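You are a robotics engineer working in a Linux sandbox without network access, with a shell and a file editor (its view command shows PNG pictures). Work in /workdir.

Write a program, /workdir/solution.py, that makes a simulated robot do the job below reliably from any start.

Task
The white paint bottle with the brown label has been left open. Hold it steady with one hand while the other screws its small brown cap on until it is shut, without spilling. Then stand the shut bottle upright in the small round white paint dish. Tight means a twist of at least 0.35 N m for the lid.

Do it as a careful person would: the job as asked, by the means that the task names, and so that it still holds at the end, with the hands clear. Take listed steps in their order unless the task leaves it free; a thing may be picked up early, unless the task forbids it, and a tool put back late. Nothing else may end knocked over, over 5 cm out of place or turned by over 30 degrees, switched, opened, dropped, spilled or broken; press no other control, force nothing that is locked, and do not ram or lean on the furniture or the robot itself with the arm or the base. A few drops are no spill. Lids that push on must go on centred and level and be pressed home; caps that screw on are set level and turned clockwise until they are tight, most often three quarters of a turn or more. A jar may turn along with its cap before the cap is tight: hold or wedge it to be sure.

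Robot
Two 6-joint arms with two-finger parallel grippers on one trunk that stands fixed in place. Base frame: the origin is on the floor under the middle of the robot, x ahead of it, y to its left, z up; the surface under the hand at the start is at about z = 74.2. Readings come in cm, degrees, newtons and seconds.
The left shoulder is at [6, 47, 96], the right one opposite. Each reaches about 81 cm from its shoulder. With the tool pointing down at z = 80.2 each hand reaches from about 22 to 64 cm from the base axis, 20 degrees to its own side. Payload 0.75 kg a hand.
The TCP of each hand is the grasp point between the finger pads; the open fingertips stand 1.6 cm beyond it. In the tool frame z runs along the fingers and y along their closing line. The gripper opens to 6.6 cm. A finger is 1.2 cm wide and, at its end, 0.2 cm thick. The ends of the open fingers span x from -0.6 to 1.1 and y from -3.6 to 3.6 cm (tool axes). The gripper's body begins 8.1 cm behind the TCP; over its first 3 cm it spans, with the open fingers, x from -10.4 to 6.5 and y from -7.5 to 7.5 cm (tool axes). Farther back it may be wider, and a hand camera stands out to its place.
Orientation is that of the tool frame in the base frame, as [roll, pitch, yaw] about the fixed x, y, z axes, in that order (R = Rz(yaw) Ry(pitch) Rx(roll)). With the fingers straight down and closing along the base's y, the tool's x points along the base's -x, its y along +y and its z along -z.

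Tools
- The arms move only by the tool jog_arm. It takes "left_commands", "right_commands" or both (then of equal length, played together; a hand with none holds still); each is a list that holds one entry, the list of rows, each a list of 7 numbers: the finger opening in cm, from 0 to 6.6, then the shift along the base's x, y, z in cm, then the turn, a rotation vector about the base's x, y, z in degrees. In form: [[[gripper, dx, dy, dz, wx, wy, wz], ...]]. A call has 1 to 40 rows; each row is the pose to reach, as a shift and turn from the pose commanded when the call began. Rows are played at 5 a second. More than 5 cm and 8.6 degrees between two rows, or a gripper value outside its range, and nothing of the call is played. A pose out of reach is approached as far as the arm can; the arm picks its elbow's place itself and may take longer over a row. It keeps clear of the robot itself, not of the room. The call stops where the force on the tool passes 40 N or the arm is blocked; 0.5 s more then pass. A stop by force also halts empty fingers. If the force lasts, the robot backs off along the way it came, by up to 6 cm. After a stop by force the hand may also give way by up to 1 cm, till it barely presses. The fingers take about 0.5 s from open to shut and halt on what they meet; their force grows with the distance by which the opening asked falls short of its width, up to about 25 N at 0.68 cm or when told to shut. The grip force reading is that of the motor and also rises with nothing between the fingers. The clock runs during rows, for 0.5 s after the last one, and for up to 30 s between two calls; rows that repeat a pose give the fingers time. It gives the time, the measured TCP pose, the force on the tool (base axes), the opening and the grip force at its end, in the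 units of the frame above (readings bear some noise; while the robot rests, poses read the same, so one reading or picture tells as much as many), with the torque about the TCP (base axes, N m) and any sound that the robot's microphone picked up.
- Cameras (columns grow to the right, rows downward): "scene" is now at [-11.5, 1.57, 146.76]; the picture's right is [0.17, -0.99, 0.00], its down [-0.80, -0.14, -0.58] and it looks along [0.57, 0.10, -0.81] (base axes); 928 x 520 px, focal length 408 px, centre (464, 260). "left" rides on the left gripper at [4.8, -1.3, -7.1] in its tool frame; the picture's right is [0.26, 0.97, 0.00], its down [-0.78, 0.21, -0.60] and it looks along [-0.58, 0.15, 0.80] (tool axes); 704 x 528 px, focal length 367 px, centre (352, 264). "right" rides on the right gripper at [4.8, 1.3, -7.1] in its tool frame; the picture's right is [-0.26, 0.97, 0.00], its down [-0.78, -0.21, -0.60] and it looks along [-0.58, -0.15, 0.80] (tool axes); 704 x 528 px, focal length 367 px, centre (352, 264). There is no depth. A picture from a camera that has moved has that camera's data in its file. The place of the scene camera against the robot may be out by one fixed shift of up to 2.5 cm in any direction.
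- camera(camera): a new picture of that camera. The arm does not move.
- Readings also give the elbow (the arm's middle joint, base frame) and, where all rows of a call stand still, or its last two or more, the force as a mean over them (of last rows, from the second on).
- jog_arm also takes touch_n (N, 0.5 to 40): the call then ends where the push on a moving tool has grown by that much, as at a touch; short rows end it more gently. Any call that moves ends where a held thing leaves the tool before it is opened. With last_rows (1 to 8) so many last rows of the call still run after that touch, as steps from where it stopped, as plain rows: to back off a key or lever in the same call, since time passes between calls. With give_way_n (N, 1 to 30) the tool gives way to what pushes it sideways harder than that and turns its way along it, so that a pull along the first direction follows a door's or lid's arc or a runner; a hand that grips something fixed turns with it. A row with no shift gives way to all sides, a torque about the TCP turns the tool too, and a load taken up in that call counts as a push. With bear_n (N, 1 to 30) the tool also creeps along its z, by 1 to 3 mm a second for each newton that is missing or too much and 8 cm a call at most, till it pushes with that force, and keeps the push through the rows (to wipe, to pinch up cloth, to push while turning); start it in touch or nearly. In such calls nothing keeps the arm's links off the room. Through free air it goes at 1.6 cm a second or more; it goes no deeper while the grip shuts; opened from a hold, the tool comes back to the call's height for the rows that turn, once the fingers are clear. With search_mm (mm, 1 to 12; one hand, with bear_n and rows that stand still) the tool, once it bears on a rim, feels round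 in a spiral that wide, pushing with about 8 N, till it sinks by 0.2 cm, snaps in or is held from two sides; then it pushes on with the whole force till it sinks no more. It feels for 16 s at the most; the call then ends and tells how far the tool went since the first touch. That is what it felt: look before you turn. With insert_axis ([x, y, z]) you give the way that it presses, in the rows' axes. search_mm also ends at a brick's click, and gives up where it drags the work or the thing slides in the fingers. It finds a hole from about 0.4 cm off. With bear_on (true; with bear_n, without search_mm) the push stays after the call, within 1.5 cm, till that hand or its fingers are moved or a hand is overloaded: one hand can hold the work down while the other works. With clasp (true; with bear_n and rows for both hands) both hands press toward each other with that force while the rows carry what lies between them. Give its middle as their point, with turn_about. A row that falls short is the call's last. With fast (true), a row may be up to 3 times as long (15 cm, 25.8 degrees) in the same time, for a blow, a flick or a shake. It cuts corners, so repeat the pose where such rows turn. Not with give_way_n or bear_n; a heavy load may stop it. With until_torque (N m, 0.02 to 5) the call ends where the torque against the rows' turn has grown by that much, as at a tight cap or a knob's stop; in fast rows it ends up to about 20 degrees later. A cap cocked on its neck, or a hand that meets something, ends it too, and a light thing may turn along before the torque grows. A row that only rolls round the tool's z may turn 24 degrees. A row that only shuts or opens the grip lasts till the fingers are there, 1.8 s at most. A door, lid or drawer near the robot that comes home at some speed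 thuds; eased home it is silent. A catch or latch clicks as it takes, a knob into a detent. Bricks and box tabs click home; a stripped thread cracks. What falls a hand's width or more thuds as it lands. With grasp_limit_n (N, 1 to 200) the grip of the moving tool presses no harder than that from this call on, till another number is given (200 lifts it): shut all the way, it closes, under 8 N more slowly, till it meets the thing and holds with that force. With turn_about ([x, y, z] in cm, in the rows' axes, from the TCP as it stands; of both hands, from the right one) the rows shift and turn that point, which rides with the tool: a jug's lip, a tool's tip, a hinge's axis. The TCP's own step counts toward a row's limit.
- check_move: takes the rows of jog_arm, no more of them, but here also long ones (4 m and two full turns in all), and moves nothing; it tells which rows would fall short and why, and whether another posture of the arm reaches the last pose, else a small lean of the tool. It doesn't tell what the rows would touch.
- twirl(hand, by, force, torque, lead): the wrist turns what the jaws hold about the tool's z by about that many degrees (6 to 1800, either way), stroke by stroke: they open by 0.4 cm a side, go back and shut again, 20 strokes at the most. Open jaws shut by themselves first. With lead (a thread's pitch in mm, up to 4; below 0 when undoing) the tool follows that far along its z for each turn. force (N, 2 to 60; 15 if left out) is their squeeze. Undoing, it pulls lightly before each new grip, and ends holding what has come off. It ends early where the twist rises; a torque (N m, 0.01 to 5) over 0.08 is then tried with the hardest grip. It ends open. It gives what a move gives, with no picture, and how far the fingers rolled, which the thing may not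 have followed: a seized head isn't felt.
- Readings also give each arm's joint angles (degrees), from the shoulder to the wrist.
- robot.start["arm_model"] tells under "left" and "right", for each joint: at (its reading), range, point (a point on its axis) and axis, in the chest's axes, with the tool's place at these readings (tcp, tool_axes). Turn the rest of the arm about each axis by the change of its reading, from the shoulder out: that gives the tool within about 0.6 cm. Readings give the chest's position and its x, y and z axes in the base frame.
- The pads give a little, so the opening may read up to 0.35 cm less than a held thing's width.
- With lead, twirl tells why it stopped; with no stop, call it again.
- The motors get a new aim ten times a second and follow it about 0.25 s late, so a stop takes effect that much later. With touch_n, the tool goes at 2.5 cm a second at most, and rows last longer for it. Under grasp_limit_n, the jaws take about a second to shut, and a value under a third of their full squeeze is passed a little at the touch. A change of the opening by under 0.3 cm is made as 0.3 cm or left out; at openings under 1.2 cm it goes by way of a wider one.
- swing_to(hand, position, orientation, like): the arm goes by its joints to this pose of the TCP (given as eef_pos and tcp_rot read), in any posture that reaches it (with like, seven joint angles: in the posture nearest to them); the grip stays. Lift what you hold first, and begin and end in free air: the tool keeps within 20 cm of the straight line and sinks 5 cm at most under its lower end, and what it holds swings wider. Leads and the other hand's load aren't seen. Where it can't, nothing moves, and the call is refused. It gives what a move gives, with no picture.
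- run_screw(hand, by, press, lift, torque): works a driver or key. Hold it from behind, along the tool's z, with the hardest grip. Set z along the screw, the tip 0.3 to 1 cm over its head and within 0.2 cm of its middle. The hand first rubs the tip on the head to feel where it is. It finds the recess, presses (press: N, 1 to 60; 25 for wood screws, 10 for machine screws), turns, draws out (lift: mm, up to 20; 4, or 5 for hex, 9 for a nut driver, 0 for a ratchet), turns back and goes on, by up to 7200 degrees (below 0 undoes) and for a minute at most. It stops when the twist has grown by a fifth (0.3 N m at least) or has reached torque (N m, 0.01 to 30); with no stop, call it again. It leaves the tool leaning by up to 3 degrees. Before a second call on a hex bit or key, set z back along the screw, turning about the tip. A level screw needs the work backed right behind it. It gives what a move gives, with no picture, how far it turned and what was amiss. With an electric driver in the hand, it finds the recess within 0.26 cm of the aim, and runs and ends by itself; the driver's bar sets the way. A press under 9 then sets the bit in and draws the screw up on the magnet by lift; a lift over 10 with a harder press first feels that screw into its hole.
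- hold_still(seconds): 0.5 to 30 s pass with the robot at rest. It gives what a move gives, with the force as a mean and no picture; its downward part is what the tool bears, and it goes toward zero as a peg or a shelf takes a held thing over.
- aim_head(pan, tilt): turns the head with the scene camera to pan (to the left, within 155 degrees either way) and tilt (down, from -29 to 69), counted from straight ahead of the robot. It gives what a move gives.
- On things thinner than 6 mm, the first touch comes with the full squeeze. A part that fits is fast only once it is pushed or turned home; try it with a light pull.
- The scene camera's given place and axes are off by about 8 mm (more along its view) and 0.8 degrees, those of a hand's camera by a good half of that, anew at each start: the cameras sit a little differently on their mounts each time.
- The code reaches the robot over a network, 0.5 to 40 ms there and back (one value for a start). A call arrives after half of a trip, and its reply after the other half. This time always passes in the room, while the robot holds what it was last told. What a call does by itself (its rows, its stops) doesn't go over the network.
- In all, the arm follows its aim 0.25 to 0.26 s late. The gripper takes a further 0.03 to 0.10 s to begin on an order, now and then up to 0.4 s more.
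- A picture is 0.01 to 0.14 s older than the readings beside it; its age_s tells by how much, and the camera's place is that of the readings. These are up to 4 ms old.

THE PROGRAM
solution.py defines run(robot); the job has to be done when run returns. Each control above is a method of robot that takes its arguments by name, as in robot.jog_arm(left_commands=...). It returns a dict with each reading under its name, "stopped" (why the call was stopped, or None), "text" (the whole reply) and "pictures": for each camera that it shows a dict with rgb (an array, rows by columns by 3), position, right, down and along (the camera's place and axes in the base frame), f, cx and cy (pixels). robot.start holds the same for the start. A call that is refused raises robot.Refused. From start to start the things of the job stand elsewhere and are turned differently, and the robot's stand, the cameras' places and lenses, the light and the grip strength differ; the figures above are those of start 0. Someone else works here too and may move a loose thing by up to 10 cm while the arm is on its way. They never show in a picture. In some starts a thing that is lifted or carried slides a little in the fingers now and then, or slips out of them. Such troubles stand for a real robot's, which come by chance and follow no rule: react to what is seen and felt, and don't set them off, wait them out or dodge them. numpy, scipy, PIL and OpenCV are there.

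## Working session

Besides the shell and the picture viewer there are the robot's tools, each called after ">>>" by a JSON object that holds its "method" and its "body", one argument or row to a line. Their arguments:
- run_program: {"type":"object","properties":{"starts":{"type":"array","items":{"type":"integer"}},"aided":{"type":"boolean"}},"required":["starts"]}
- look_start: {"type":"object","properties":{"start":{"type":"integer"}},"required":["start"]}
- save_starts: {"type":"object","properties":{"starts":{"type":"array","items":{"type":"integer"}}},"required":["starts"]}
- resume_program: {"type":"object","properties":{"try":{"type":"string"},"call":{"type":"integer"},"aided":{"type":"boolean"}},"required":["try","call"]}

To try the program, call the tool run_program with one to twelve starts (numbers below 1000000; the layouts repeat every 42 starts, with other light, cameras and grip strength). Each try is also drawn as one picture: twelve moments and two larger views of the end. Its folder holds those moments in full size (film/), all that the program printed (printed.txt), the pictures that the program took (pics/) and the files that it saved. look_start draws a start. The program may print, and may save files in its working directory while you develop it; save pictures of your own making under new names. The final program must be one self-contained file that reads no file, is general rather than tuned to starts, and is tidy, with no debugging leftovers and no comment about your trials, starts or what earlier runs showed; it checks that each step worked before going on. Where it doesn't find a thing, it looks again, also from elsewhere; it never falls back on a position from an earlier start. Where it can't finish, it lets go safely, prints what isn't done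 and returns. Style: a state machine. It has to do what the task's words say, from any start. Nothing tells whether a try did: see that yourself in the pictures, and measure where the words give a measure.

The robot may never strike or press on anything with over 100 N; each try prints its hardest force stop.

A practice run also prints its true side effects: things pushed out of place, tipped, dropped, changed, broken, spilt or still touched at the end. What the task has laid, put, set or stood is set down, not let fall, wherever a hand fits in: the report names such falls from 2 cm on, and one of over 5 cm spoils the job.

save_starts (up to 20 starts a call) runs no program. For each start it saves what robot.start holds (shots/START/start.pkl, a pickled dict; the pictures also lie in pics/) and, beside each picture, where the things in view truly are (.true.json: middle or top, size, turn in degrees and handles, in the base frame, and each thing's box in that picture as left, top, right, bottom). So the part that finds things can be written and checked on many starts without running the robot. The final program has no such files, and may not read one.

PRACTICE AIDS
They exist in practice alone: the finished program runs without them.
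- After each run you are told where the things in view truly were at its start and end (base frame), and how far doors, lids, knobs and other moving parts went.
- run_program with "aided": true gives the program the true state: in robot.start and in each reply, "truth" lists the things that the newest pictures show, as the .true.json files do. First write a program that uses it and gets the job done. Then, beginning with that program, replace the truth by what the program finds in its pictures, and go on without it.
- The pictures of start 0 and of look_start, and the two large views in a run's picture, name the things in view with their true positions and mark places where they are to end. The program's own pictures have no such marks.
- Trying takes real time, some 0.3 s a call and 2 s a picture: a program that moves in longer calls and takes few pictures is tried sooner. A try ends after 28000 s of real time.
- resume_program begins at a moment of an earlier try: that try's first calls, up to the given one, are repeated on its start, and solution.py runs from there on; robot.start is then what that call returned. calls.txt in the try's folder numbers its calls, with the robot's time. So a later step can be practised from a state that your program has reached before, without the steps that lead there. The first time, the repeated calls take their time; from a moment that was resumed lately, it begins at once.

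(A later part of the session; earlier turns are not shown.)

>>> {"method": "run_program", "body": {
  "starts": [1,7],
  "aided": true
}}

```text
start 1: the program ran to its end; ended at 102 s after 67 calls; force stops 1, the hardest at 40 N; side effects: wash bottle/cap is still touched; picture: runs/016_start1/film.png
truly, at the start (base frame, cm): sepia wash bottle middle [44.3, -7.2, 82.6], turned 82.0 degrees; paint dish middle [30.1, -13.9, 75.4], turned 178.0 degrees; flatbed scanner scan button middle [40.4, -26.3, 83.5], slid to -0.0 (shut 0.0, open 0.2); lid middle [54.4, 9.2, 75.0], turned -45.0 degrees; scanner lid middle [67.8, -28.2, 85.0], turned to -0.0 degrees (shut 0.0, open 80.0)
truly, at the end (base frame, cm): sepia wash bottle middle [55.3, 8.4, 82.9], turned 100.0 degrees; paint dish middle [30.1, -13.9, 75.4], turned 178.0 degrees; lid middle [56.4, 7.6, 91.0], turned -43.0 degrees; flatbed scanner scan button middle [40.4, -26.3, 83.5], slid to -0.0 (shut 0.0, open 0.2); scanner lid middle [67.8, -28.2, 85.0], turned to -0.0 degrees (shut 0.0, open 80.0)
truly, parts that move: flatbed scanner scan button slides from 0 (shut) to 2 (open) mm: -0 at the start, -0 to -0 on the way, -0 at the end; scanner lid turns from 0 (shut) to 80 (open) degrees: -0 at the start, -0 to -0 on the way, -0 at the end
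offset [ 0.27  0.03 19.26] [ 0.21  0.09 19.26] tilt [-0.11 -0.69] 39 34 44
offset [-0.03  0.07 17.84] [-0.08  0.11 17.84] tilt [0.01 0.14] 37 45 44
offset [ 0.01  0.01 17.36] [-0.03  0.04 17.36] tilt [-0.07 -0.28] 36 42 41
offset [ 0.06  0.   17.24] [ 0.    0.06 17.24] tilt [0.09 0.16] 35 33 42
offset [ 0.02 -0.04 17.35] [-0.03  0.01 17.35] tilt [0.44 0.33] 35 44 45
offset [ 0.2  -0.18 16.76] [ 0.18 -0.15 16.76] tilt [-1.2  -0.88] 39 36 40
offset [ 0.34 -0.28 18.1 ] [ 0.27 -0.2  18.1 ] tilt [-0.81 -0.56] 38 51 41
offset [ 0.13 -0.2  17.2 ] [-0.02 -0.04 17.2 ] tilt [0.51 1.42] 35 45 47
set_cap: the bottle's neck is not seen under the cap
letting go: the left arm was stopped: stopped in row 34 (left hand): the force on the tool passed its limit at 40 N (the readings are from after the stop); the commanded pose is now the measured one
Not done: the cap is not screwed tight.
Not done: the bottle does not stand in the dish.

start 7: the program ran to its end; ended at 13 s after 9 calls; force stops 0; side effects: none; picture: runs/016_start7/film.png
truly, at the start (base frame, cm): sepia wash bottle middle [57.1, -0.5, 82.6], turned 149.0 degrees; paint dish middle [28.1, -14.4, 75.4], turned -162.0 degrees; flatbed scanner scan button middle [40.4, -26.3, 83.5], slid to -0.0 (shut 0.0, open 0.2); lid middle [54.4, 9.2, 75.0], turned -45.0 degrees; scanner lid middle [67.8, -28.2, 85.0], turned to -0.0 degrees (shut 0.0, open 80.0)
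truly, at the end (base frame, cm): sepia wash bottle middle [57.1, -0.5, 82.6], turned 149.0 degrees; paint dish middle [28.1, -14.4, 75.4], turned -162.0 degrees; flatbed scanner scan button middle [40.4, -26.3, 83.5], slid to -0.0 (shut 0.0, open 0.2)
truly, parts that move: flatbed scanner scan button slides from 0 (shut) to 2 (open) mm: -0 at the start, -0 to -0 on the way, -0 at the end; scanner lid turns from 0 (shut) to 80 (open) degrees: -0 at the start, -0 to -0 on the way, -0 at the end
bring_bottle: there is no free spot that both hands reach
Not done: the cap is not screwed tight.
Not done: the bottle does not stand in the dish.
```

```bash
cd /workdir && ls -la . src tools dev runs && cat src/a_head.py && cat tools/dev.sh tools/final.sh
```

```text
.:
total 96
drwxr-xr-x 11 agent agent  4096 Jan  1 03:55 .
drwxr-xr-x 22 root  root   4096 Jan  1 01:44 ..
drwxr-xr-x  2 agent agent  4096 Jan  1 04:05 __pycache__
drwxr-xr-x  2 agent agent  4096 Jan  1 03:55 dev
drwxr-xr-x  2 agent agent  4096 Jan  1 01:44 pics
drwxr-xr-x 18 agent agent  4096 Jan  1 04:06 runs
drwxr-xr-x 48 agent agent  4096 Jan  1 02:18 shots
-rw-r--r--  1 agent agent 51895 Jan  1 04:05 solution.py
drwxr-xr-x  2 agent agent  4096 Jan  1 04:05 src
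drwxr-xr-x  3 agent agent  4096 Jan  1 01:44 start0
drwxr-xr-x  2 agent agent  4096 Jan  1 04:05 tools
drwxr-xr-x  2 agent agent  4096 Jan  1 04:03 view

dev:
total 56
drwxr-xr-x  2 agent agent 4096 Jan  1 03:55 .
drwxr-xr-x 11 agent agent 4096 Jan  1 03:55 ..
-rw-r--r--  1 agent agent 3312 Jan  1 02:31 arm0.py
-rw-r--r--  1 agent agent 1102 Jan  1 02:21 e1.py
-rw-r--r--  1 agent agent 1271 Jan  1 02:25 e2.py
-rw-r--r--  1 agent agent 1189 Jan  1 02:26 e3.py
-rw-r--r--  1 agent agent 2659 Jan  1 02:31 e4.py
-rw-r--r--  1 agent agent  945 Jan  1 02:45 e5.py
-rw-r--r--  1 agent agent  671 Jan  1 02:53 e6.py
-rw-r--r--  1 agent agent 1786 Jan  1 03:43 e7.py
-rw-r--r--  1 agent agent  678 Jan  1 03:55 e8.py
-rw-r--r--  1 agent agent 6380 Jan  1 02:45 lib0.py
-rw-r--r--  1 agent agent 3523 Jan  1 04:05 log.py

runs:
total 72
drwxr-xr-x 18 agent agent 4096 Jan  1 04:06 .
drwxr-xr-x 11 agent agent 4096 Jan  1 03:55 ..
drwxr-xr-x  4 agent agent 4096 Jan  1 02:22 004_start1
drwxr-xr-x  4 agent agent 4096 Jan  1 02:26 005_start1
drwxr-xr-x  4 agent agent 4096 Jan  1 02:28 006_start1
drwxr-xr-x  4 agent agent 4096 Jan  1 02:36 007_start7
drwxr-xr-x  4 agent agent 4096 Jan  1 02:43 008_start7
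drwxr-xr-x  4 agent agent 4096 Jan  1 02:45 009_start7
drwxr-xr-x  4 agent agent 4096 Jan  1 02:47 010_start7
drwxr-xr-x  4 agent agent 4096 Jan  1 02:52 011_start7
drwxr-xr-x  4 agent agent 4096 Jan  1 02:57 012_start7
drwxr-xr-x  4 agent agent 4096 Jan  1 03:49 013_start1
drwxr-xr-x  4 agent agent 4096 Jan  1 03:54 014_start2
drwxr-xr-x  4 agent agent 4096 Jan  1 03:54 014_start3
drwxr-xr-x  4 agent agent 4096 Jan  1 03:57 015_start2
drwxr-xr-x  4 agent agent 4096 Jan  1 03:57 015_start3
drwxr-xr-x  4 agent agent 4096 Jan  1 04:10 016_start1
drwxr-xr-x  4 agent agent 4096 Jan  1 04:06 016_start7

src:
total 68
drwxr-xr-x  2 agent agent  4096 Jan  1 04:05 .
drwxr-xr-x 11 agent agent  4096 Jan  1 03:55 ..
-rw-r--r--  1 agent agent  2240 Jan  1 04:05 a_head.py
-rw-r--r--  1 agent agent 14478 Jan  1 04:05 b_vision.py
-rw-r--r--  1 agent agent  8696 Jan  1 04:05 c_arm.py
-rw-r--r--  1 agent agent  4659 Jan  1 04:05 d_rig.py
-rw-r--r--  1 agent agent 18299 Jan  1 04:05 e_job.py

tools:
total 80
drwxr-xr-x  2 agent agent 4096 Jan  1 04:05 .
drwxr-xr-x 11 agent agent 4096 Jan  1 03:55 ..
-rwxr-xr-x  1 agent agent  109 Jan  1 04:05 dev.sh
-rw-r--r--  1 agent agent 1055 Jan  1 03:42 f1.py
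-rw-r--r--  1 agent agent 3734 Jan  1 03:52 f2.py
-rw-r--r--  1 agent agent 3094 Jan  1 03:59 f3.py
-rwxr-xr-x  1 agent agent   93 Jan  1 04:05 final.sh
-rwxr-xr-x  1 agent agent   83 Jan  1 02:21 mk.sh
-rw-r--r--  1 agent agent  776 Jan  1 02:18 mont.py
-rw-r--r--  1 agent agent  915 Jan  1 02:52 plot.py
-rw-r--r--  1 agent agent  645 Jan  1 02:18 summ.py
-rw-r--r--  1 agent agent  221 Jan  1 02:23 t1.py
-rw-r--r--  1 agent agent  187 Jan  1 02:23 t2.py
-rw-r--r--  1 agent agent  815 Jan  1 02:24 t3.py
-rw-r--r--  1 agent agent  306 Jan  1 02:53 t4.py
-rw-r--r--  1 agent agent 1342 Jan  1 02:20 top.py
-rw-r--r--  1 agent agent 2354 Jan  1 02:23 ut.py
-rw-r--r--  1 agent agent 1231 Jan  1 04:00 v1.py
-rw-r--r--  1 agent agent  930 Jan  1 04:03 v2.py
-rw-r--r--  1 agent agent 1849 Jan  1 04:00 vt.py
"""Screw the cap on the paint bottle and stand the bottle in the paint dish.

The left hand brings the bottle to a spot that both arms reach, sets the cap on its neck and
holds it; the right hand screws the cap tight and lifts the bottle into the dish. All things
are found in pictures, and every grasp is steered by the camera of the hand that makes it.
Lengths are in cm and angles in degrees, in the base frame unless a name says otherwise.
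"""
from collections import namedtuple

import cv2
import numpy as np
from scipy.ndimage import map_coordinates
from scipy.optimize import least_squares
from scipy.spatial.transform import Rotation

UP = np.array([0., 0., 1.])
TABLE = 74.2

BOTTLE_RADIUS, BOTTLE_HEIGHT = 3.1, 16.8
CAP_RADIUS, CAP_HEIGHT = 1.7, 1.6
DISH_RADIUS, DISH_HEIGHT, DISH_FLOOR = 4.96, 2.3, .6

OPEN = 6.6
WRIST_TO_TCP = 20.
FINGER_END, FINGER_CORNER = np.array([0, 0, 1.15]), np.array([.96, 0, 1.15])    # in the tool frame
SAFE_HEIGHT = TABLE + 26
PLATFORM_FRONT = 18.


class Setback(Exception):
    """A step did not work; it may be tried again."""


# ---------------------------------------------------------------- geometry

def unit(vector):
    return vector / np.maximum(np.linalg.norm(vector, axis=-1, keepdims=True), 1e-9)


def turn(rotation_vector):
    return cv2.Rodrigues(np.radians(np.asarray(rotation_vector, float)))[0]


def turn_of(matrix):
    return Rotation.from_matrix(matrix).as_rotvec(degrees=True)


def axes_of(roll_pitch_yaw):
    roll, pitch, yaw = roll_pitch_yaw
    return turn([0, 0, yaw]) @ turn([0, pitch, 0]) @ turn([roll, 0, 0])


def squared_up(columns):
    """The rotation matrix nearest to three rounded axes."""
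    left, _, right = np.linalg.svd(np.column_stack(columns))
    return left @ right


def at_height(point, z):
    return np.array([point[0], point[1], z], float)


def level_distance(a, b):
    return np.linalg.norm(np.asarray(a)[..., :2] - np.asarray(b)[..., :2], axis=-1)


def angle_between(a, b):
    return np.degrees(np.arccos(np.clip(unit(a) @ unit(b), -1, 1)))


def pitched(pitch):
    """Where 'up' lies in the tool frame when the fingers point this far below level."""
    return np.array([-np.cos(np.radians(pitch)), 0., -np.sin(np.radians(pitch))])

#!/bin/bash
cd /workdir; cat src/[a-z]_*.py dev/log.py "$@" > solution.py; python3 -m py_compile solution.py
#!/bin/bash
cd /workdir; cat src/[a-z]_*.py > solution.py; python3 -m py_compile solution.py
```

```bash
cd /workdir && cat src/b_vision.py
```

```text
# ---------------------------------------------------------------- pictures

class View:
    """A picture together with the place and axes of its camera."""

    def __init__(self, picture, origin, axes):
        self.origin, self.axes = origin, axes
        self.focal, self.centre = picture['f'], np.array([picture['cx'], picture['cy']]) - .5
        self.gray = cv2.cvtColor(np.ascontiguousarray(picture['rgb']), cv2.COLOR_RGB2GRAY)
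        colour = cv2.GaussianBlur(picture['rgb'].astype(np.float32), (0, 0), .8)
        self.tones = np.sqrt(colour)
        self.light = self.tones.mean(axis=2)
        redness = np.log((colour[..., 0] + 6) / (colour[..., 1] + 6))
        redness -= np.median(redness)
        self.brown = np.clip((redness - .06) / .18, 0, 1)
        self.teal = np.clip((-redness - .2) / .2, 0, 1)
        self.clear = np.ones(self.gray.shape, np.float32)

    def project(self, points):
        local = (points - self.origin) @ self.axes
        return self.centre + self.focal * local[..., :2] / np.maximum(local[..., 2:], .05)

    def blank_out(self, corners):
        """Leave out of account what lies behind the hull of these points."""
        hull = cv2.convexHull(np.clip(self.project(corners), -3000, 3000).astype(np.int32))
        cv2.fillConvexPoly(self.clear, hull, 0)


def sample(image, pixels):
    return map_coordinates(image, [pixels[..., 1], pixels[..., 0]], order=1)


class Outline:
    """Points on the edges of a model: place, direction along and across the edge, and what lies inside."""

    def __init__(self):
        self.points, self.along, self.outward = np.zeros((3, 0, 3))
        self.kinds = np.zeros(0, str)

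    def add(self, points, along, outward, kind):
        self.points = np.vstack([self.points, points])
        self.along = np.vstack([self.along, np.broadcast_to(along, points.shape)])
        self.outward = np.vstack([self.outward, np.broadcast_to(outward, points.shape)])
        self.kinds = np.r_[self.kinds, [kind] * len(points)]

    def arc(self, eye, radius, z, first, last, kind, outward=None, count=16):
        """Part of a circle round the model's axis, in degrees from the side that faces the eye."""
        radial = round_axis(eye, np.linspace(first, last, count))
        self.add(radius * radial + z * UP, np.cross(UP, radial), radial if outward is None else outward, kind)

    def flanks(self, eye, lower, upper, kind, count=6):
        """The two silhouette lines of the cone between two (radius, z) pairs."""
        angle = grazing_angle(eye, lower, upper)
        if angle < 150:
            for radial in round_axis(eye, np.array([-angle, angle])):
                start, end = lower[0] * radial + lower[1] * UP, upper[0] * radial + upper[1] * UP
                self.add(np.linspace(start, end, count), unit(end - start), radial, kind)


def round_axis(eye, angles):
    angles = np.radians(angles) + np.arctan2(eye[1], eye[0])
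    return np.column_stack([np.cos(angles), np.sin(angles), np.zeros(len(angles))])


def grazing_angle(eye, lower, upper):
    slope = (upper[0] - lower[0]) / (upper[1] - lower[1])
    return np.degrees(np.arccos(np.clip((lower[0] + slope * (eye[2] - lower[1])) / np.hypot(eye[0], eye[1]), -1, 1)))


def project_outline(view, outline, origin, axes):
    """The outline's pixels and its outward normals in the picture."""
    pixels, ahead, aside = (view.project(origin + (outline.points + .01 * step) @ axes.T)
                            for step in (0, outline.along, outline.outward))
    normals = unit(ahead - pixels)[:, ::-1] * [1, -1]
    return pixels, normals * np.sign(((aside - pixels) * normals).sum(axis=1, keepdims=True))


def find_edges(view, pixels, normals, kinds, span):
    """For each outline point the nearest fitting edge along its normal, and whether there is one."""
    offsets = np.arange(-span - 2.5, span + 2.6, .5)
    line = pixels[:, None] + offsets[:, None] * normals[:, None]
    tones = np.stack([sample(view.tones[..., k], line) for k in range(3)], axis=-1)
    strength = np.linalg.norm(tones[:, 6:-2] - tones[:, 2:-6], axis=-1)
    brown, light = sample(view.brown, line), tones.mean(axis=-1)
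    browner, lighter = brown[:, :-8] - brown[:, 8:], light[:, :-8] - light[:, 8:]
    kinds = kinds[:, None]
    suits = np.clip(np.select([kinds == 'brown', kinds == 'light'], [3 * browner - .3, lighter], -lighter), 0, 1)
    peak = (strength[:, 1:-1] >= strength[:, :-2]) & (strength[:, 1:-1] > strength[:, 2:])
    score = peak * (np.sqrt(strength) * suits)[:, 1:-1] * np.exp(-.5 * (offsets[5:-5] / span) ** 2)
    rows, best = np.arange(len(pixels)), score.argmax(axis=1)
    before, at, after = (strength[rows, best + k] for k in range(3))
    shift = offsets[5:-5][best] + .25 * (after - before) / np.maximum(2 * at - before - after, 1e-6)
    visible = sample(view.clear, line).min(axis=1) > .5
    return pixels + np.clip(shift, -span, span)[:, None] * normals, visible & (score[rows, best] > .3), visible


Fit = namedtuple('Fit', 'place axes share count')


def fit_outline(view, outline_for, place, axes, place_slack, turn_slack, spans=(10, 6, 3, 2)):
    """Shift and turn a model till its outline lies on the picture's edges.

    The slacks say how far the first guess may be out. The result tells which share of the
    visible outline points, and how many, found their edge."""
    slack = np.r_[np.broadcast_to(place_slack, 3), np.broadcast_to(turn_slack, 3)]
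    change = np.zeros(6)

    def placed(change):
        return place + change[:3] * slack[:3], turn(change[3:] * slack[3:]) @ axes

    for span in spans:
        origin, frame = placed(change)
        outline = outline_for((view.origin - origin) @ frame)
        pixels, normals = project_outline(view, outline, origin, frame)
        edges, found, visible = find_edges(view, pixels, normals, outline.kinds, span)

        def misfit(change):
            origin, frame = placed(change)
            gaps = ((view.project(origin + outline.points @ frame.T) - edges) * normals).sum(axis=1)
            return np.r_[gaps[found], change]
        result = least_squares(misfit, change, loss=edge_loss(6), f_scale=span / 3, max_nfev=20)
        change = result.x
    count = int((np.abs(result.fun[:-6]) < 1).sum())
    return Fit(*placed(change), count / max(visible.sum(), 1), count)


def edge_loss(priors):
    """Cauchy's loss for edges, and plain squares for the last terms, which hold on to the first guess."""
    def loss(squares):
        terms = np.array([np.log1p(squares), 1 / (1 + squares), -1 / (1 + squares) ** 2])
        terms[:, -priors:] = [squares[-priors:], np.ones(priors), np.zeros(priors)]
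        return terms
    return loss


def edge_planes(view):
    """For each straight edge in the picture, the normal of its plane through the camera, and a weight."""
    segments = cv2.createLineSegmentDetector().detect(view.gray)[0]
    segments = np.zeros((0, 2, 2)) if segments is None else segments.reshape(-1, 2, 2)
    lengths = np.linalg.norm(segments[:, 0] - segments[:, 1], axis=1)
    keep = (lengths > 22) & (sample(view.clear, segments.mean(axis=1)) > .5)
    rays = np.dstack([(segments[keep] - view.centre) / view.focal, np.ones((keep.sum(), 2))])
    return unit(np.cross(rays[:, 0], rays[:, 1])) @ view.axes.T, np.minimum(lengths[keep], 120) / 60


def room_turn(view, room, guesses, slack):
    """The turn of the camera that makes the picture's straight edges run along the room's three directions."""
    planes, weights = edge_planes(view)

    def misfit(correction):
        return np.degrees(np.abs(planes @ turn(correction).T @ room).min(axis=1))

    def agreement(correction):
        return np.exp(-(misfit(correction) / .7) ** 2) @ weights - .1 * np.sum((correction / slack) ** 2)
    correction = max(guesses, key=agreement)
    for width in (.7, .4, .25):
        correction = least_squares(lambda c: np.r_[misfit(c) * weights, .25 * c / slack], correction,
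                                   loss=edge_loss(3), f_scale=width).x
    return correction


def grid(*ranges):
    return np.stack(np.meshgrid(*ranges), axis=-1).reshape(-1, len(ranges))


# ---------------------------------------------------------------- models of the things

BAND = (5.75, 8.1)
RING_RADIUS, RING = 1.66, (14.98, 15.2)
NECK_RADIUS, MOUTH_RADIUS = 1.38, 1.3


def bottle_outline(eye):
    outline = Outline()
    front = max(grazing_angle(eye, (BOTTLE_RADIUS, 0), (BOTTLE_RADIUS, 1)) - 12, 1)
    outline.arc(eye, BOTTLE_RADIUS, BAND[0], -front, front, 'brown', -UP)
    outline.arc(eye, BOTTLE_RADIUS, BAND[1], -front, front, 'brown', UP)
    outline.flanks(eye, (BOTTLE_RADIUS, BAND[0] + .3), (BOTTLE_RADIUS, BAND[1] - .3), 'brown')
    outline.flanks(eye, (BOTTLE_RADIUS, 1), (BOTTLE_RADIUS, BAND[0] - .5), 'light', 5)
    outline.flanks(eye, (BOTTLE_RADIUS, BAND[1] + .5), (BOTTLE_RADIUS, 11.3), 'light', 5)
    if np.linalg.norm(eye - RING[1] * UP) < 30:
        if eye[2] > RING[1]:
            outline.arc(eye, RING_RADIUS, RING[0], -70, 70, 'brown', -UP)
        else:
            outline.arc(eye, RING_RADIUS, RING[1], -70, 70, 'brown', UP)
    return outline


def neck_outline(eye):
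    outline = Outline()
    outline.arc(eye, RING_RADIUS, RING[0], -80, 80, 'brown', count=24)
    outline.arc(eye, NECK_RADIUS, RING[1], -70, 70, 'brown', -round_axis(eye, np.linspace(-70, 70, 16)))
    outline.arc(eye, MOUTH_RADIUS, BOTTLE_HEIGHT, -172, 172, 'dark', count=24)
    return outline


def cap_outline(eye):
    outline = Outline()
    side = grazing_angle(eye, (CAP_RADIUS, 0), (CAP_RADIUS, 1))
    outline.arc(eye, CAP_RADIUS, 0, 5 - side, side - 5, 'brown', count=24)
    outline.arc(eye, CAP_RADIUS - .05, CAP_HEIGHT, side + 5, 355 - side, 'brown', count=24)
    outline.arc(eye, CAP_RADIUS - .05, CAP_HEIGHT, 15 - side, side - 15, 'brown', UP)
    outline.flanks(eye, (CAP_RADIUS, .15), (CAP_RADIUS, CAP_HEIGHT - .2), 'brown', 8)
    return outline


def dish_outline(eye):
    outline = Outline()
    outline.arc(eye, DISH_RADIUS, DISH_HEIGHT, -177, 177, 'light', count=60)
    return outline


def finger_lines(gap, side):
    """The tip's far corner and near corner, and the edges that run back from them, in the tool frame."""
    return (np.array([0., side * gap / 2, 1.15]), np.array([-.359, side * .098, -1]),
            np.array([.96, side * (gap / 2 + .22), 1.15]), np.array([.203, side * .425, -1]))


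def finger_outline(gap):
    outline, back = Outline(), np.linspace(.25, 3.2, 16)[:, None]
    for side in (-1, 1):
        far, far_edge, near, near_edge = finger_lines(gap, side)
        outline.add(far + back * far_edge, far_edge, [-1, 0, 0], 'dark')
        outline.add(near + .8 * back * near_edge, near_edge, [1, 0, 0], 'dark')
        outline.add(far + np.linspace(.2, .8, 5)[:, None] * [1, 0, 0], [1, 0, 0], [0, -side, 0], 'dark')
    return outline


def finger_hull(gap, side):
    far, far_edge, near, near_edge = finger_lines(gap, side)
    inward = np.array([0, -.05 * side, .05])
    return np.array([far + inward, near + inward + [.1, -.2 * side, 0], far + 6 * far_edge + inward,
                     near + 5 * near_edge + [.15, 0, 0], [2.8, side * gap / 2, -4.5], [2.8, side * (gap / 2 + 2.5), -4.5]])


def ring_of(radius, heights, first, last, count=7):
    """Points round a model's axis, whose x points to the eye."""
    flat = radius * round_axis([1, 0], np.linspace(first, last, count))
    return np.vstack([flat + z * UP for z in heights])


Model = namedtuple('Model', 'name radius height outline pattern')

NECK = Model('neck', BOTTLE_RADIUS, BOTTLE_HEIGHT, neck_outline, [
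    ('brown', 1, ring_of(1.56, (15.15,), -80, 80, 13)),
    ('brown', -.5, ring_of(1.38, (15.8,), -60, 60)), ('brown', -.5, ring_of(2.1, (14.3,), -70, 70))])
BOTTLE = Model('bottle', BOTTLE_RADIUS, BOTTLE_HEIGHT, bottle_outline, [
    ('brown', 1, ring_of(3.1, (6.2, 6.9, 7.6), -66, 66)), ('brown', -1, ring_of(3.1, (4.9, 9), -66, 66)),
    ('brown', -.5, ring_of(3.9, (6.5, 7.5), -90, 90, 2)), ('brown', .3, ring_of(1.6, (15.1,), -75, 75, 11)),
    ('light', .1, ring_of(2.4, (3, 10.5, 12), -90, 90, 3)), ('light', -.1, ring_of(4, (3, 10.5, 12), -90, 90, 2))])
CAP = Model('cap', CAP_RADIUS, CAP_HEIGHT, cap_outline, [
    ('brown', .6, ring_of(1.55, (.45, .8, 1.15), -70, 70)), ('brown', .4, ring_of(1.15, (1.5,), 0, 324, 10)),
    ('brown', -.6, ring_of(2.3, (-.1,), -90, 90, 9)), ('brown', -.6, ring_of(2.3, (1.7,), 90, 270, 9))])
DISH = Model('dish', DISH_RADIUS, DISH_HEIGHT, dish_outline, [
    ('teal', .5, ring_of(1, (.6,), 0, 300, 6)),
    ('light', .15, ring_of(4.55, (2.3,), 0, 345, 24)), ('light', -.15, ring_of(5.5, (2.3,), 0, 345, 24))])


def hull_of(model, place, margin=0.):
    return place + ring_of(model.radius + margin, (0, model.height + margin), 0, 330, 12)


def likely_places(view, model, near, spread, rise, count=3):
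    """The places round `near` where the picture's colours suit the model best."""
    step = np.clip(spread / 30, .15, .5)
    flat, heights = np.arange(-spread, spread + .01, step), np.arange(-rise, rise + .01, .4)
    places = near + grid(flat, flat, heights)
    facing = unit((view.origin - places) * [1, 1, 0])
    frames = np.stack([facing, np.cross(UP, facing), np.broadcast_to(UP, facing.shape)], axis=1)
    score = np.zeros(len(places))
    for colour, weight, points in model.pattern:
        pixels = view.project(places[:, None] + points @ frames)
        seen = sample(view.clear, pixels)
        values = sample(getattr(view, colour), pixels) * seen
        if colour == 'light':
            values += (1 - seen) * np.median(view.light)
        score += weight * values.mean(axis=1)
    for _ in range(count):
        best = score.argmax()
        if score[best] < .2:
            return
        yield places[best]
        score[level_distance(places, places[best]) < 1.2] = -1


def locate(view, model, near, spread, rise=.8, tilt=.01):
    """Fit the model to the picture within `spread` of a place and `rise` of its height; None if it is not there."""
    fits = []
    for place in likely_places(view, model, near, spread, rise):
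        distance = np.linalg.norm(place + model.height / 2 * UP - view.origin)
        fits.append(fit_outline(view, model.outline, place, np.eye(3), max(1, distance / 25), (tilt, tilt, .01),
                                spans=(max(3, .35 * view.focal / distance), 3, 3, 2)))
    return max((fit for fit in fits if fit.share > .4 and fit.count >= 20), key=lambda fit: fit.count, default=None)
```

```bash
cd /workdir && cat src/c_arm.py src/d_rig.py
```

```text
# ---------------------------------------------------------------- arms

class Arm:
    """One arm. Poses are a tool point, the direction of 'up' in the tool frame and the wrist's roll."""

    JOINTS = [0, 1, 3, 4, 5, 6]

    def __init__(self, rig, side):
        self.rig, self.side = rig, side
        model, chest = rig.readings['arm_model'][side], np.array(rig.readings['chest position'])
        self.model_joints = np.array(model['at'])[self.JOINTS]
        self.pivots = np.array(model['point'])[self.JOINTS] + chest
        self.hinges = unit(np.array(model['axis'], float)[self.JOINTS])
        self.model_tcp = np.array(model['tcp']) + chest
        self.model_axes = squared_up(model['tool_axes'])
        self.shoulder = self.pivots[1]
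        self.roll_axis = np.round(self.hinges[5] @ self.model_axes)
        self.skew = np.eye(3)
        self.opening = OPEN
        self.aim = None
        # Each joint comes to rest between these two offsets from its command (sag and friction).
        self.rising = np.array([-.22, .3, -.05, -.15, -.3, -.22])
        self.falling = np.array([.22, 2.4, 1., .15, .15, .22])
        self.camera = HandCamera(self)

    def read(self, name):
        return np.array(self.rig.readings[f'{self.side}_{name}'], float)

    def forward(self, joints):
        """The TCP and the tool's axes as the motors tell them."""
        rotation, shift = np.eye(3), np.zeros(3)
        for hinge, pivot, angle in zip(self.hinges, self.pivots, joints - self.model_joints):
            step = turn(hinge * angle)
            shift = shift + rotation @ (pivot - step @ pivot)
            rotation = rotation @ step
        return rotation @ self.model_tcp + shift, rotation @ self.model_axes

    def pose(self, joints=None):
        """The TCP and the tool's true axes."""
        joints = self.joints() if joints is None else joints
        tcp, axes = self.forward(joints)
        roll = turn(self.roll_axis * joints[5])
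        return tcp, axes @ roll.T @ self.skew @ roll

    def set_true_axes(self, true_axes):
        joints = self.joints()
        roll = turn(self.roll_axis * joints[5])
        self.skew = roll @ self.forward(joints)[1].T @ true_axes @ roll.T

    def joints(self):
        """The joint readings, refined by the finer reading of the tool's pose."""
        rough = self.read('joint angles')[self.JOINTS]
        tcp, axes = self.read('eef_pos'), axes_of(self.read('tcp_rot'))

        def misfit(joints):
            point, frame = self.forward(joints)
            return np.r_[5 * (point - tcp), .7 * turn_of(frame @ axes.T), joints - rough]
        return newton(misfit, rough, steps=1)

    def point(self, offset=(0, 0, 0)):
        tcp, axes = self.pose()
        return tcp + axes @ offset

    def solve(self, target, up, roll, offset, seed):
        """Joints for a pose; the heading is left free, so that the forearm hardly has to roll."""
        def misfit(joints):
            tcp, axes = self.pose(joints)
            return np.r_[tcp + axes @ offset - target, 30 * (axes.T @ UP - up), .015 * joints[3], .005 * (joints[5] - roll)]
        joints = newton(misfit, seed, steps=12)
        if np.linalg.norm(misfit(joints)[:3]) > .1 or joints[2] < 20:
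            raise Setback(f'the {self.side} arm does not reach {np.round(target)}')
        return joints

    def swing(self, target, pitch):
        """Go to a pose by the robot's own planning, which also makes the commanded pose known."""
        self.aim = self.solve(target, pitched(pitch), 0, np.zeros(3), self.joints())
        tcp, axes = self.forward(self.aim)
        self.rig.call('swing_to', hand=self.side, position=tcp.tolist(),
                      orientation=Rotation.from_matrix(axes).as_euler('xyz', degrees=True).tolist())

    def play(self, commands):
        for first in range(0, len(commands), 40):
            batch = commands[first:first + 40]
            tcp, axes = self.forward(self.aim)
            rows = [[self.opening, *(point - tcp).tolist(), *turn_of(frame @ axes.T).tolist()]
                    for point, frame in map(self.forward, batch)]
            stopped = self.rig.call('jog_arm', **{f'{self.side}_commands': [rows]})['stopped']
            self.aim = self.joints() if stopped else batch[-1]
            if stopped:
                raise Setback(f'the {self.side} arm was stopped: {stopped}')

    def follow(self, path, learn=True):
        """Run through joint positions, leading each joint by its sag and friction."""
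        start = last = self.joints()
        way, middle, commands = np.zeros(6), (self.rising + self.falling) / 2, []
        for joints in path:
            moving = np.abs(joints - last) > .02
            way, last = np.where(moving, np.sign(joints - last), way), np.where(moving, joints, last)
            commands.append(joints - np.select([way > 0, way < 0], [self.rising, self.falling], middle))
        self.play(commands + commands[-1:] * 2 + [path[-1] - middle])
        if learn:
            error = np.clip(self.joints() - path[-1], -1.5, 1.5)
            self.rising = self.rising + error * np.select([way > 0, way < 0], [.7, .3], .3)
            self.falling = np.maximum(self.falling + error * np.select([way > 0, way < 0], [.3, .7], .3), self.rising + .15)

    def move(self, target, up=None, roll=0., offset=(0, 0, 0), step=2., within=None, learn=True):
        """Bring a point of the tool to the target in a straight line; with `within`, correct until it is that near."""
        for _ in range(5):
            joints = self.joints()
            tcp, axes = self.pose(joints)
            start, start_up, start_roll = tcp + axes @ offset, axes.T @ UP, joints[5]
            up = start_up if up is None else up
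            rows = max(np.linalg.norm(target - start) / step, angle_between(up, start_up) / 3, abs(roll - start_roll) / 6)
            path = []
            for share in (1 - np.cos(np.linspace(0, np.pi, int(1.5 * rows) + 2)[1:])) / 2:
                joints = self.solve(start + share * (target - start), unit(start_up + share * (up - start_up)),
                                    start_roll + share * (roll - start_roll), np.asarray(offset, float), joints)
                path.append(joints)
            self.follow(path, learn)
            if within is None or np.linalg.norm((self.point(offset) - target) * [1, 1, .4]) < within:
                return

    def travel(self, target, pitch):
        """Go to a pose by way of a height at which the hand passes over everything on the table."""
        here = self.point()
        if here[2] < SAFE_HEIGHT - 2:
            self.move(at_height(here, SAFE_HEIGHT))
        self.move(at_height(target, max(target[2], SAFE_HEIGHT)), pitched(pitch), step=3)
        if target[2] < SAFE_HEIGHT:
            self.move(target, pitched(pitch))

    def stand_off(self, point, distance, pitch):
        """Where the TCP is when the fingers point at something from this distance."""
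        ahead = unit((point - self.shoulder) * [1, 1, 0])
        return point - distance * (np.cos(np.radians(pitch)) * ahead - np.sin(np.radians(pitch)) * UP)

    def reaches(self, point, pitch, stretch=58.5):
        return np.linalg.norm(self.stand_off(point, WRIST_TO_TCP, pitch) - self.shoulder, axis=-1) < stretch

    def steepest_pitch(self, points, steepest, flattest):
        """The steepest pitch of the fingers in this range at which the TCP gets to all the points."""
        for stretch in (58.5, 59.8):
            for pitch in range(steepest, flattest - 1, -1):
                if self.reaches(np.array(points), pitch, stretch).all():
                    return pitch
        raise Setback(f'the {self.side} arm does not reach {np.round(points[0])}')

    def roll_by(self, angle):
        """Turn the wrist alone, clockwise as seen from the arm."""
        steps = np.linspace(0, angle, int(abs(angle) / 7) + 2)[1:, None]
        self.play(list(self.aim + steps * [0, 0, 0, 0, 0, self.roll_axis[2]]))

    def grip(self, opening):
        """Open or shut the fingers; gives the gap that they come to."""
        self.opening = float(opening)
        self.play([self.aim] * 5)
        return float(self.read('finger_gap'))


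def newton(misfit, start, steps):
    """Least squares for a small, nearly linear problem."""
    values = np.array(start, float)
    for _ in range(steps):
        error = misfit(values)
        slopes = np.column_stack([(misfit(values + nudge) - error) / 1e-3 for nudge in 1e-3 * np.eye(len(values))])
        change = np.linalg.lstsq(slopes, -error, rcond=None)[0]
        values += change / max(1, np.abs(change).max() / 15)
        if np.abs(change).max() < 2e-3:
            break
    return values


def camera_axes(picture):
    return squared_up([picture['right'], picture['down'], picture['along']])


class HandCamera:
    """Finds its own place on the hand from the fingers, and the hand's true lean from the room's edges."""

    def __init__(self, arm):
        self.arm = arm
        picture, axes = arm.rig.readings['pictures'][arm.side], axes_of(arm.read('tcp_rot'))
        self.given = axes.T @ (picture['position'] - arm.read('eef_pos')), axes.T @ camera_axes(picture)
        self.offset, self.axes = self.given
        self.open_finger_pictures = [picture['rgb']]
        self.levelled = False

    def calibrate(self, picture):
        """Fit the fingers' edges in the mean of all pictures so far, where the backgrounds blur away."""
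        self.open_finger_pictures.append(picture['rgb'])
        mean = np.mean(self.open_finger_pictures, axis=0).astype(np.uint8)
        view, outline = View({**picture, 'rgb': mean}, *self.given), finger_outline(OPEN)
        shifts = grid(*[np.arange(-1.6, 1.61, .1)] * 3)
        pixels, normals = project_outline(view, outline, np.zeros(3), np.eye(3))
        pixels, light = view.project(shifts[:, None] + outline.points), cv2.GaussianBlur(view.light, (0, 0), 2)
        contrast = np.clip(sample(light, pixels + 3 * normals) - sample(light, pixels - 3 * normals), -.3, 1.5)
        fit = fit_outline(view, lambda eye: outline, shifts[contrast.mean(axis=1).argmax()], np.eye(3), 1, .25, (6, 3, 2))
        if fit.share > .55:
            self.offset, self.axes = fit.axes.T @ (self.given[0] - fit.place), fit.axes.T @ self.given[1]

    def look(self, level=False):
        """A new view; with `level`, one that is wide enough to measure the hand's lean in."""
        arm = self.arm
        picture = arm.rig.call('camera', camera=arm.side)['pictures'][arm.side]
        gap = arm.read('finger_gap')
        if gap > OPEN - .1 and len(self.open_finger_pictures) < 7:
            self.calibrate(picture)
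        tcp, axes = arm.pose()
        view = View(picture, tcp + axes @ self.offset, axes @ self.axes)
        for side in (-1, 1):
            view.blank_out(tcp + finger_hull(gap, side) @ axes.T)
        if level:
            reach, slack = (2, 1.) if self.levelled else (7, 4.)
            guesses = grid(*[np.arange(-reach, reach + 1.)] * 3)
            axes = turn(room_turn(view, arm.rig.room, guesses, slack)) @ axes
            arm.set_true_axes(axes)
            view.origin, view.axes, self.levelled = tcp + axes @ self.offset, axes @ self.axes, True
        return view


class Rig:
    """The robot with its latest readings, its arms and its head camera."""

    def __init__(self, robot):
        self.robot, self.readings = robot, dict(robot.start)
        self.left, self.right = Arm(self, 'left'), Arm(self, 'right')
        self.room = None
        self.scene_shift = np.zeros(3)

    def call(self, name, **arguments):
        try:
            reply = getattr(self.robot, name)(**arguments)
        except self.robot.Refused as refusal:
            raise Setback(f'{name} was refused: {refusal}') from refusal
        self.readings.update(reply)
        return reply

    def scene_view(self):
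        picture = self.call('camera', camera='scene')['pictures']['scene']
        view = View(picture, picture['position'] + self.scene_shift, camera_axes(picture))
        if self.room is None:
            correction = room_turn(view, np.eye(3), grid([0], [0], np.arange(-45., 45)), np.array([1, 1, 100]))
            self.room = turn([0, 0, -turn_of(turn(correction))[2]])
        view.axes = turn(room_turn(view, self.room, [np.zeros(3)], 1.)) @ view.axes
        return view


class TableMap:
    """How far each point lies from the table's edges and from the furniture on it."""

    def __init__(self, view, things):
        self.xs, self.ys = np.arange(PLATFORM_FRONT, 90, .5), np.arange(-50, 50, .5)
        self.points = grid(self.xs, self.ys, [TABLE])
        pixels = view.project(self.points)
        light = sample(view.light, pixels)
        beside_things = np.vstack([place + ring_of(model.radius + 2, (0,), 0, 330, 12) for model, place in things])
        top = light > .8 * np.median(sample(view.light, view.project(beside_things)))
        for model, place in things:
            view.blank_out(hull_of(model, place, .8))
        top |= (sample(view.clear, pixels) < .5) & (light > 0)
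        top = np.pad(top.reshape(len(self.ys), len(self.xs)), 1).astype(np.uint8)
        self.room = .5 * cv2.distanceTransform(top, cv2.DIST_L2, 5)[1:-1, 1:-1]

    def room_at(self, points):
        return sample(self.room, (points[..., :2] - [self.xs[0], self.ys[0]]) / .5)
```

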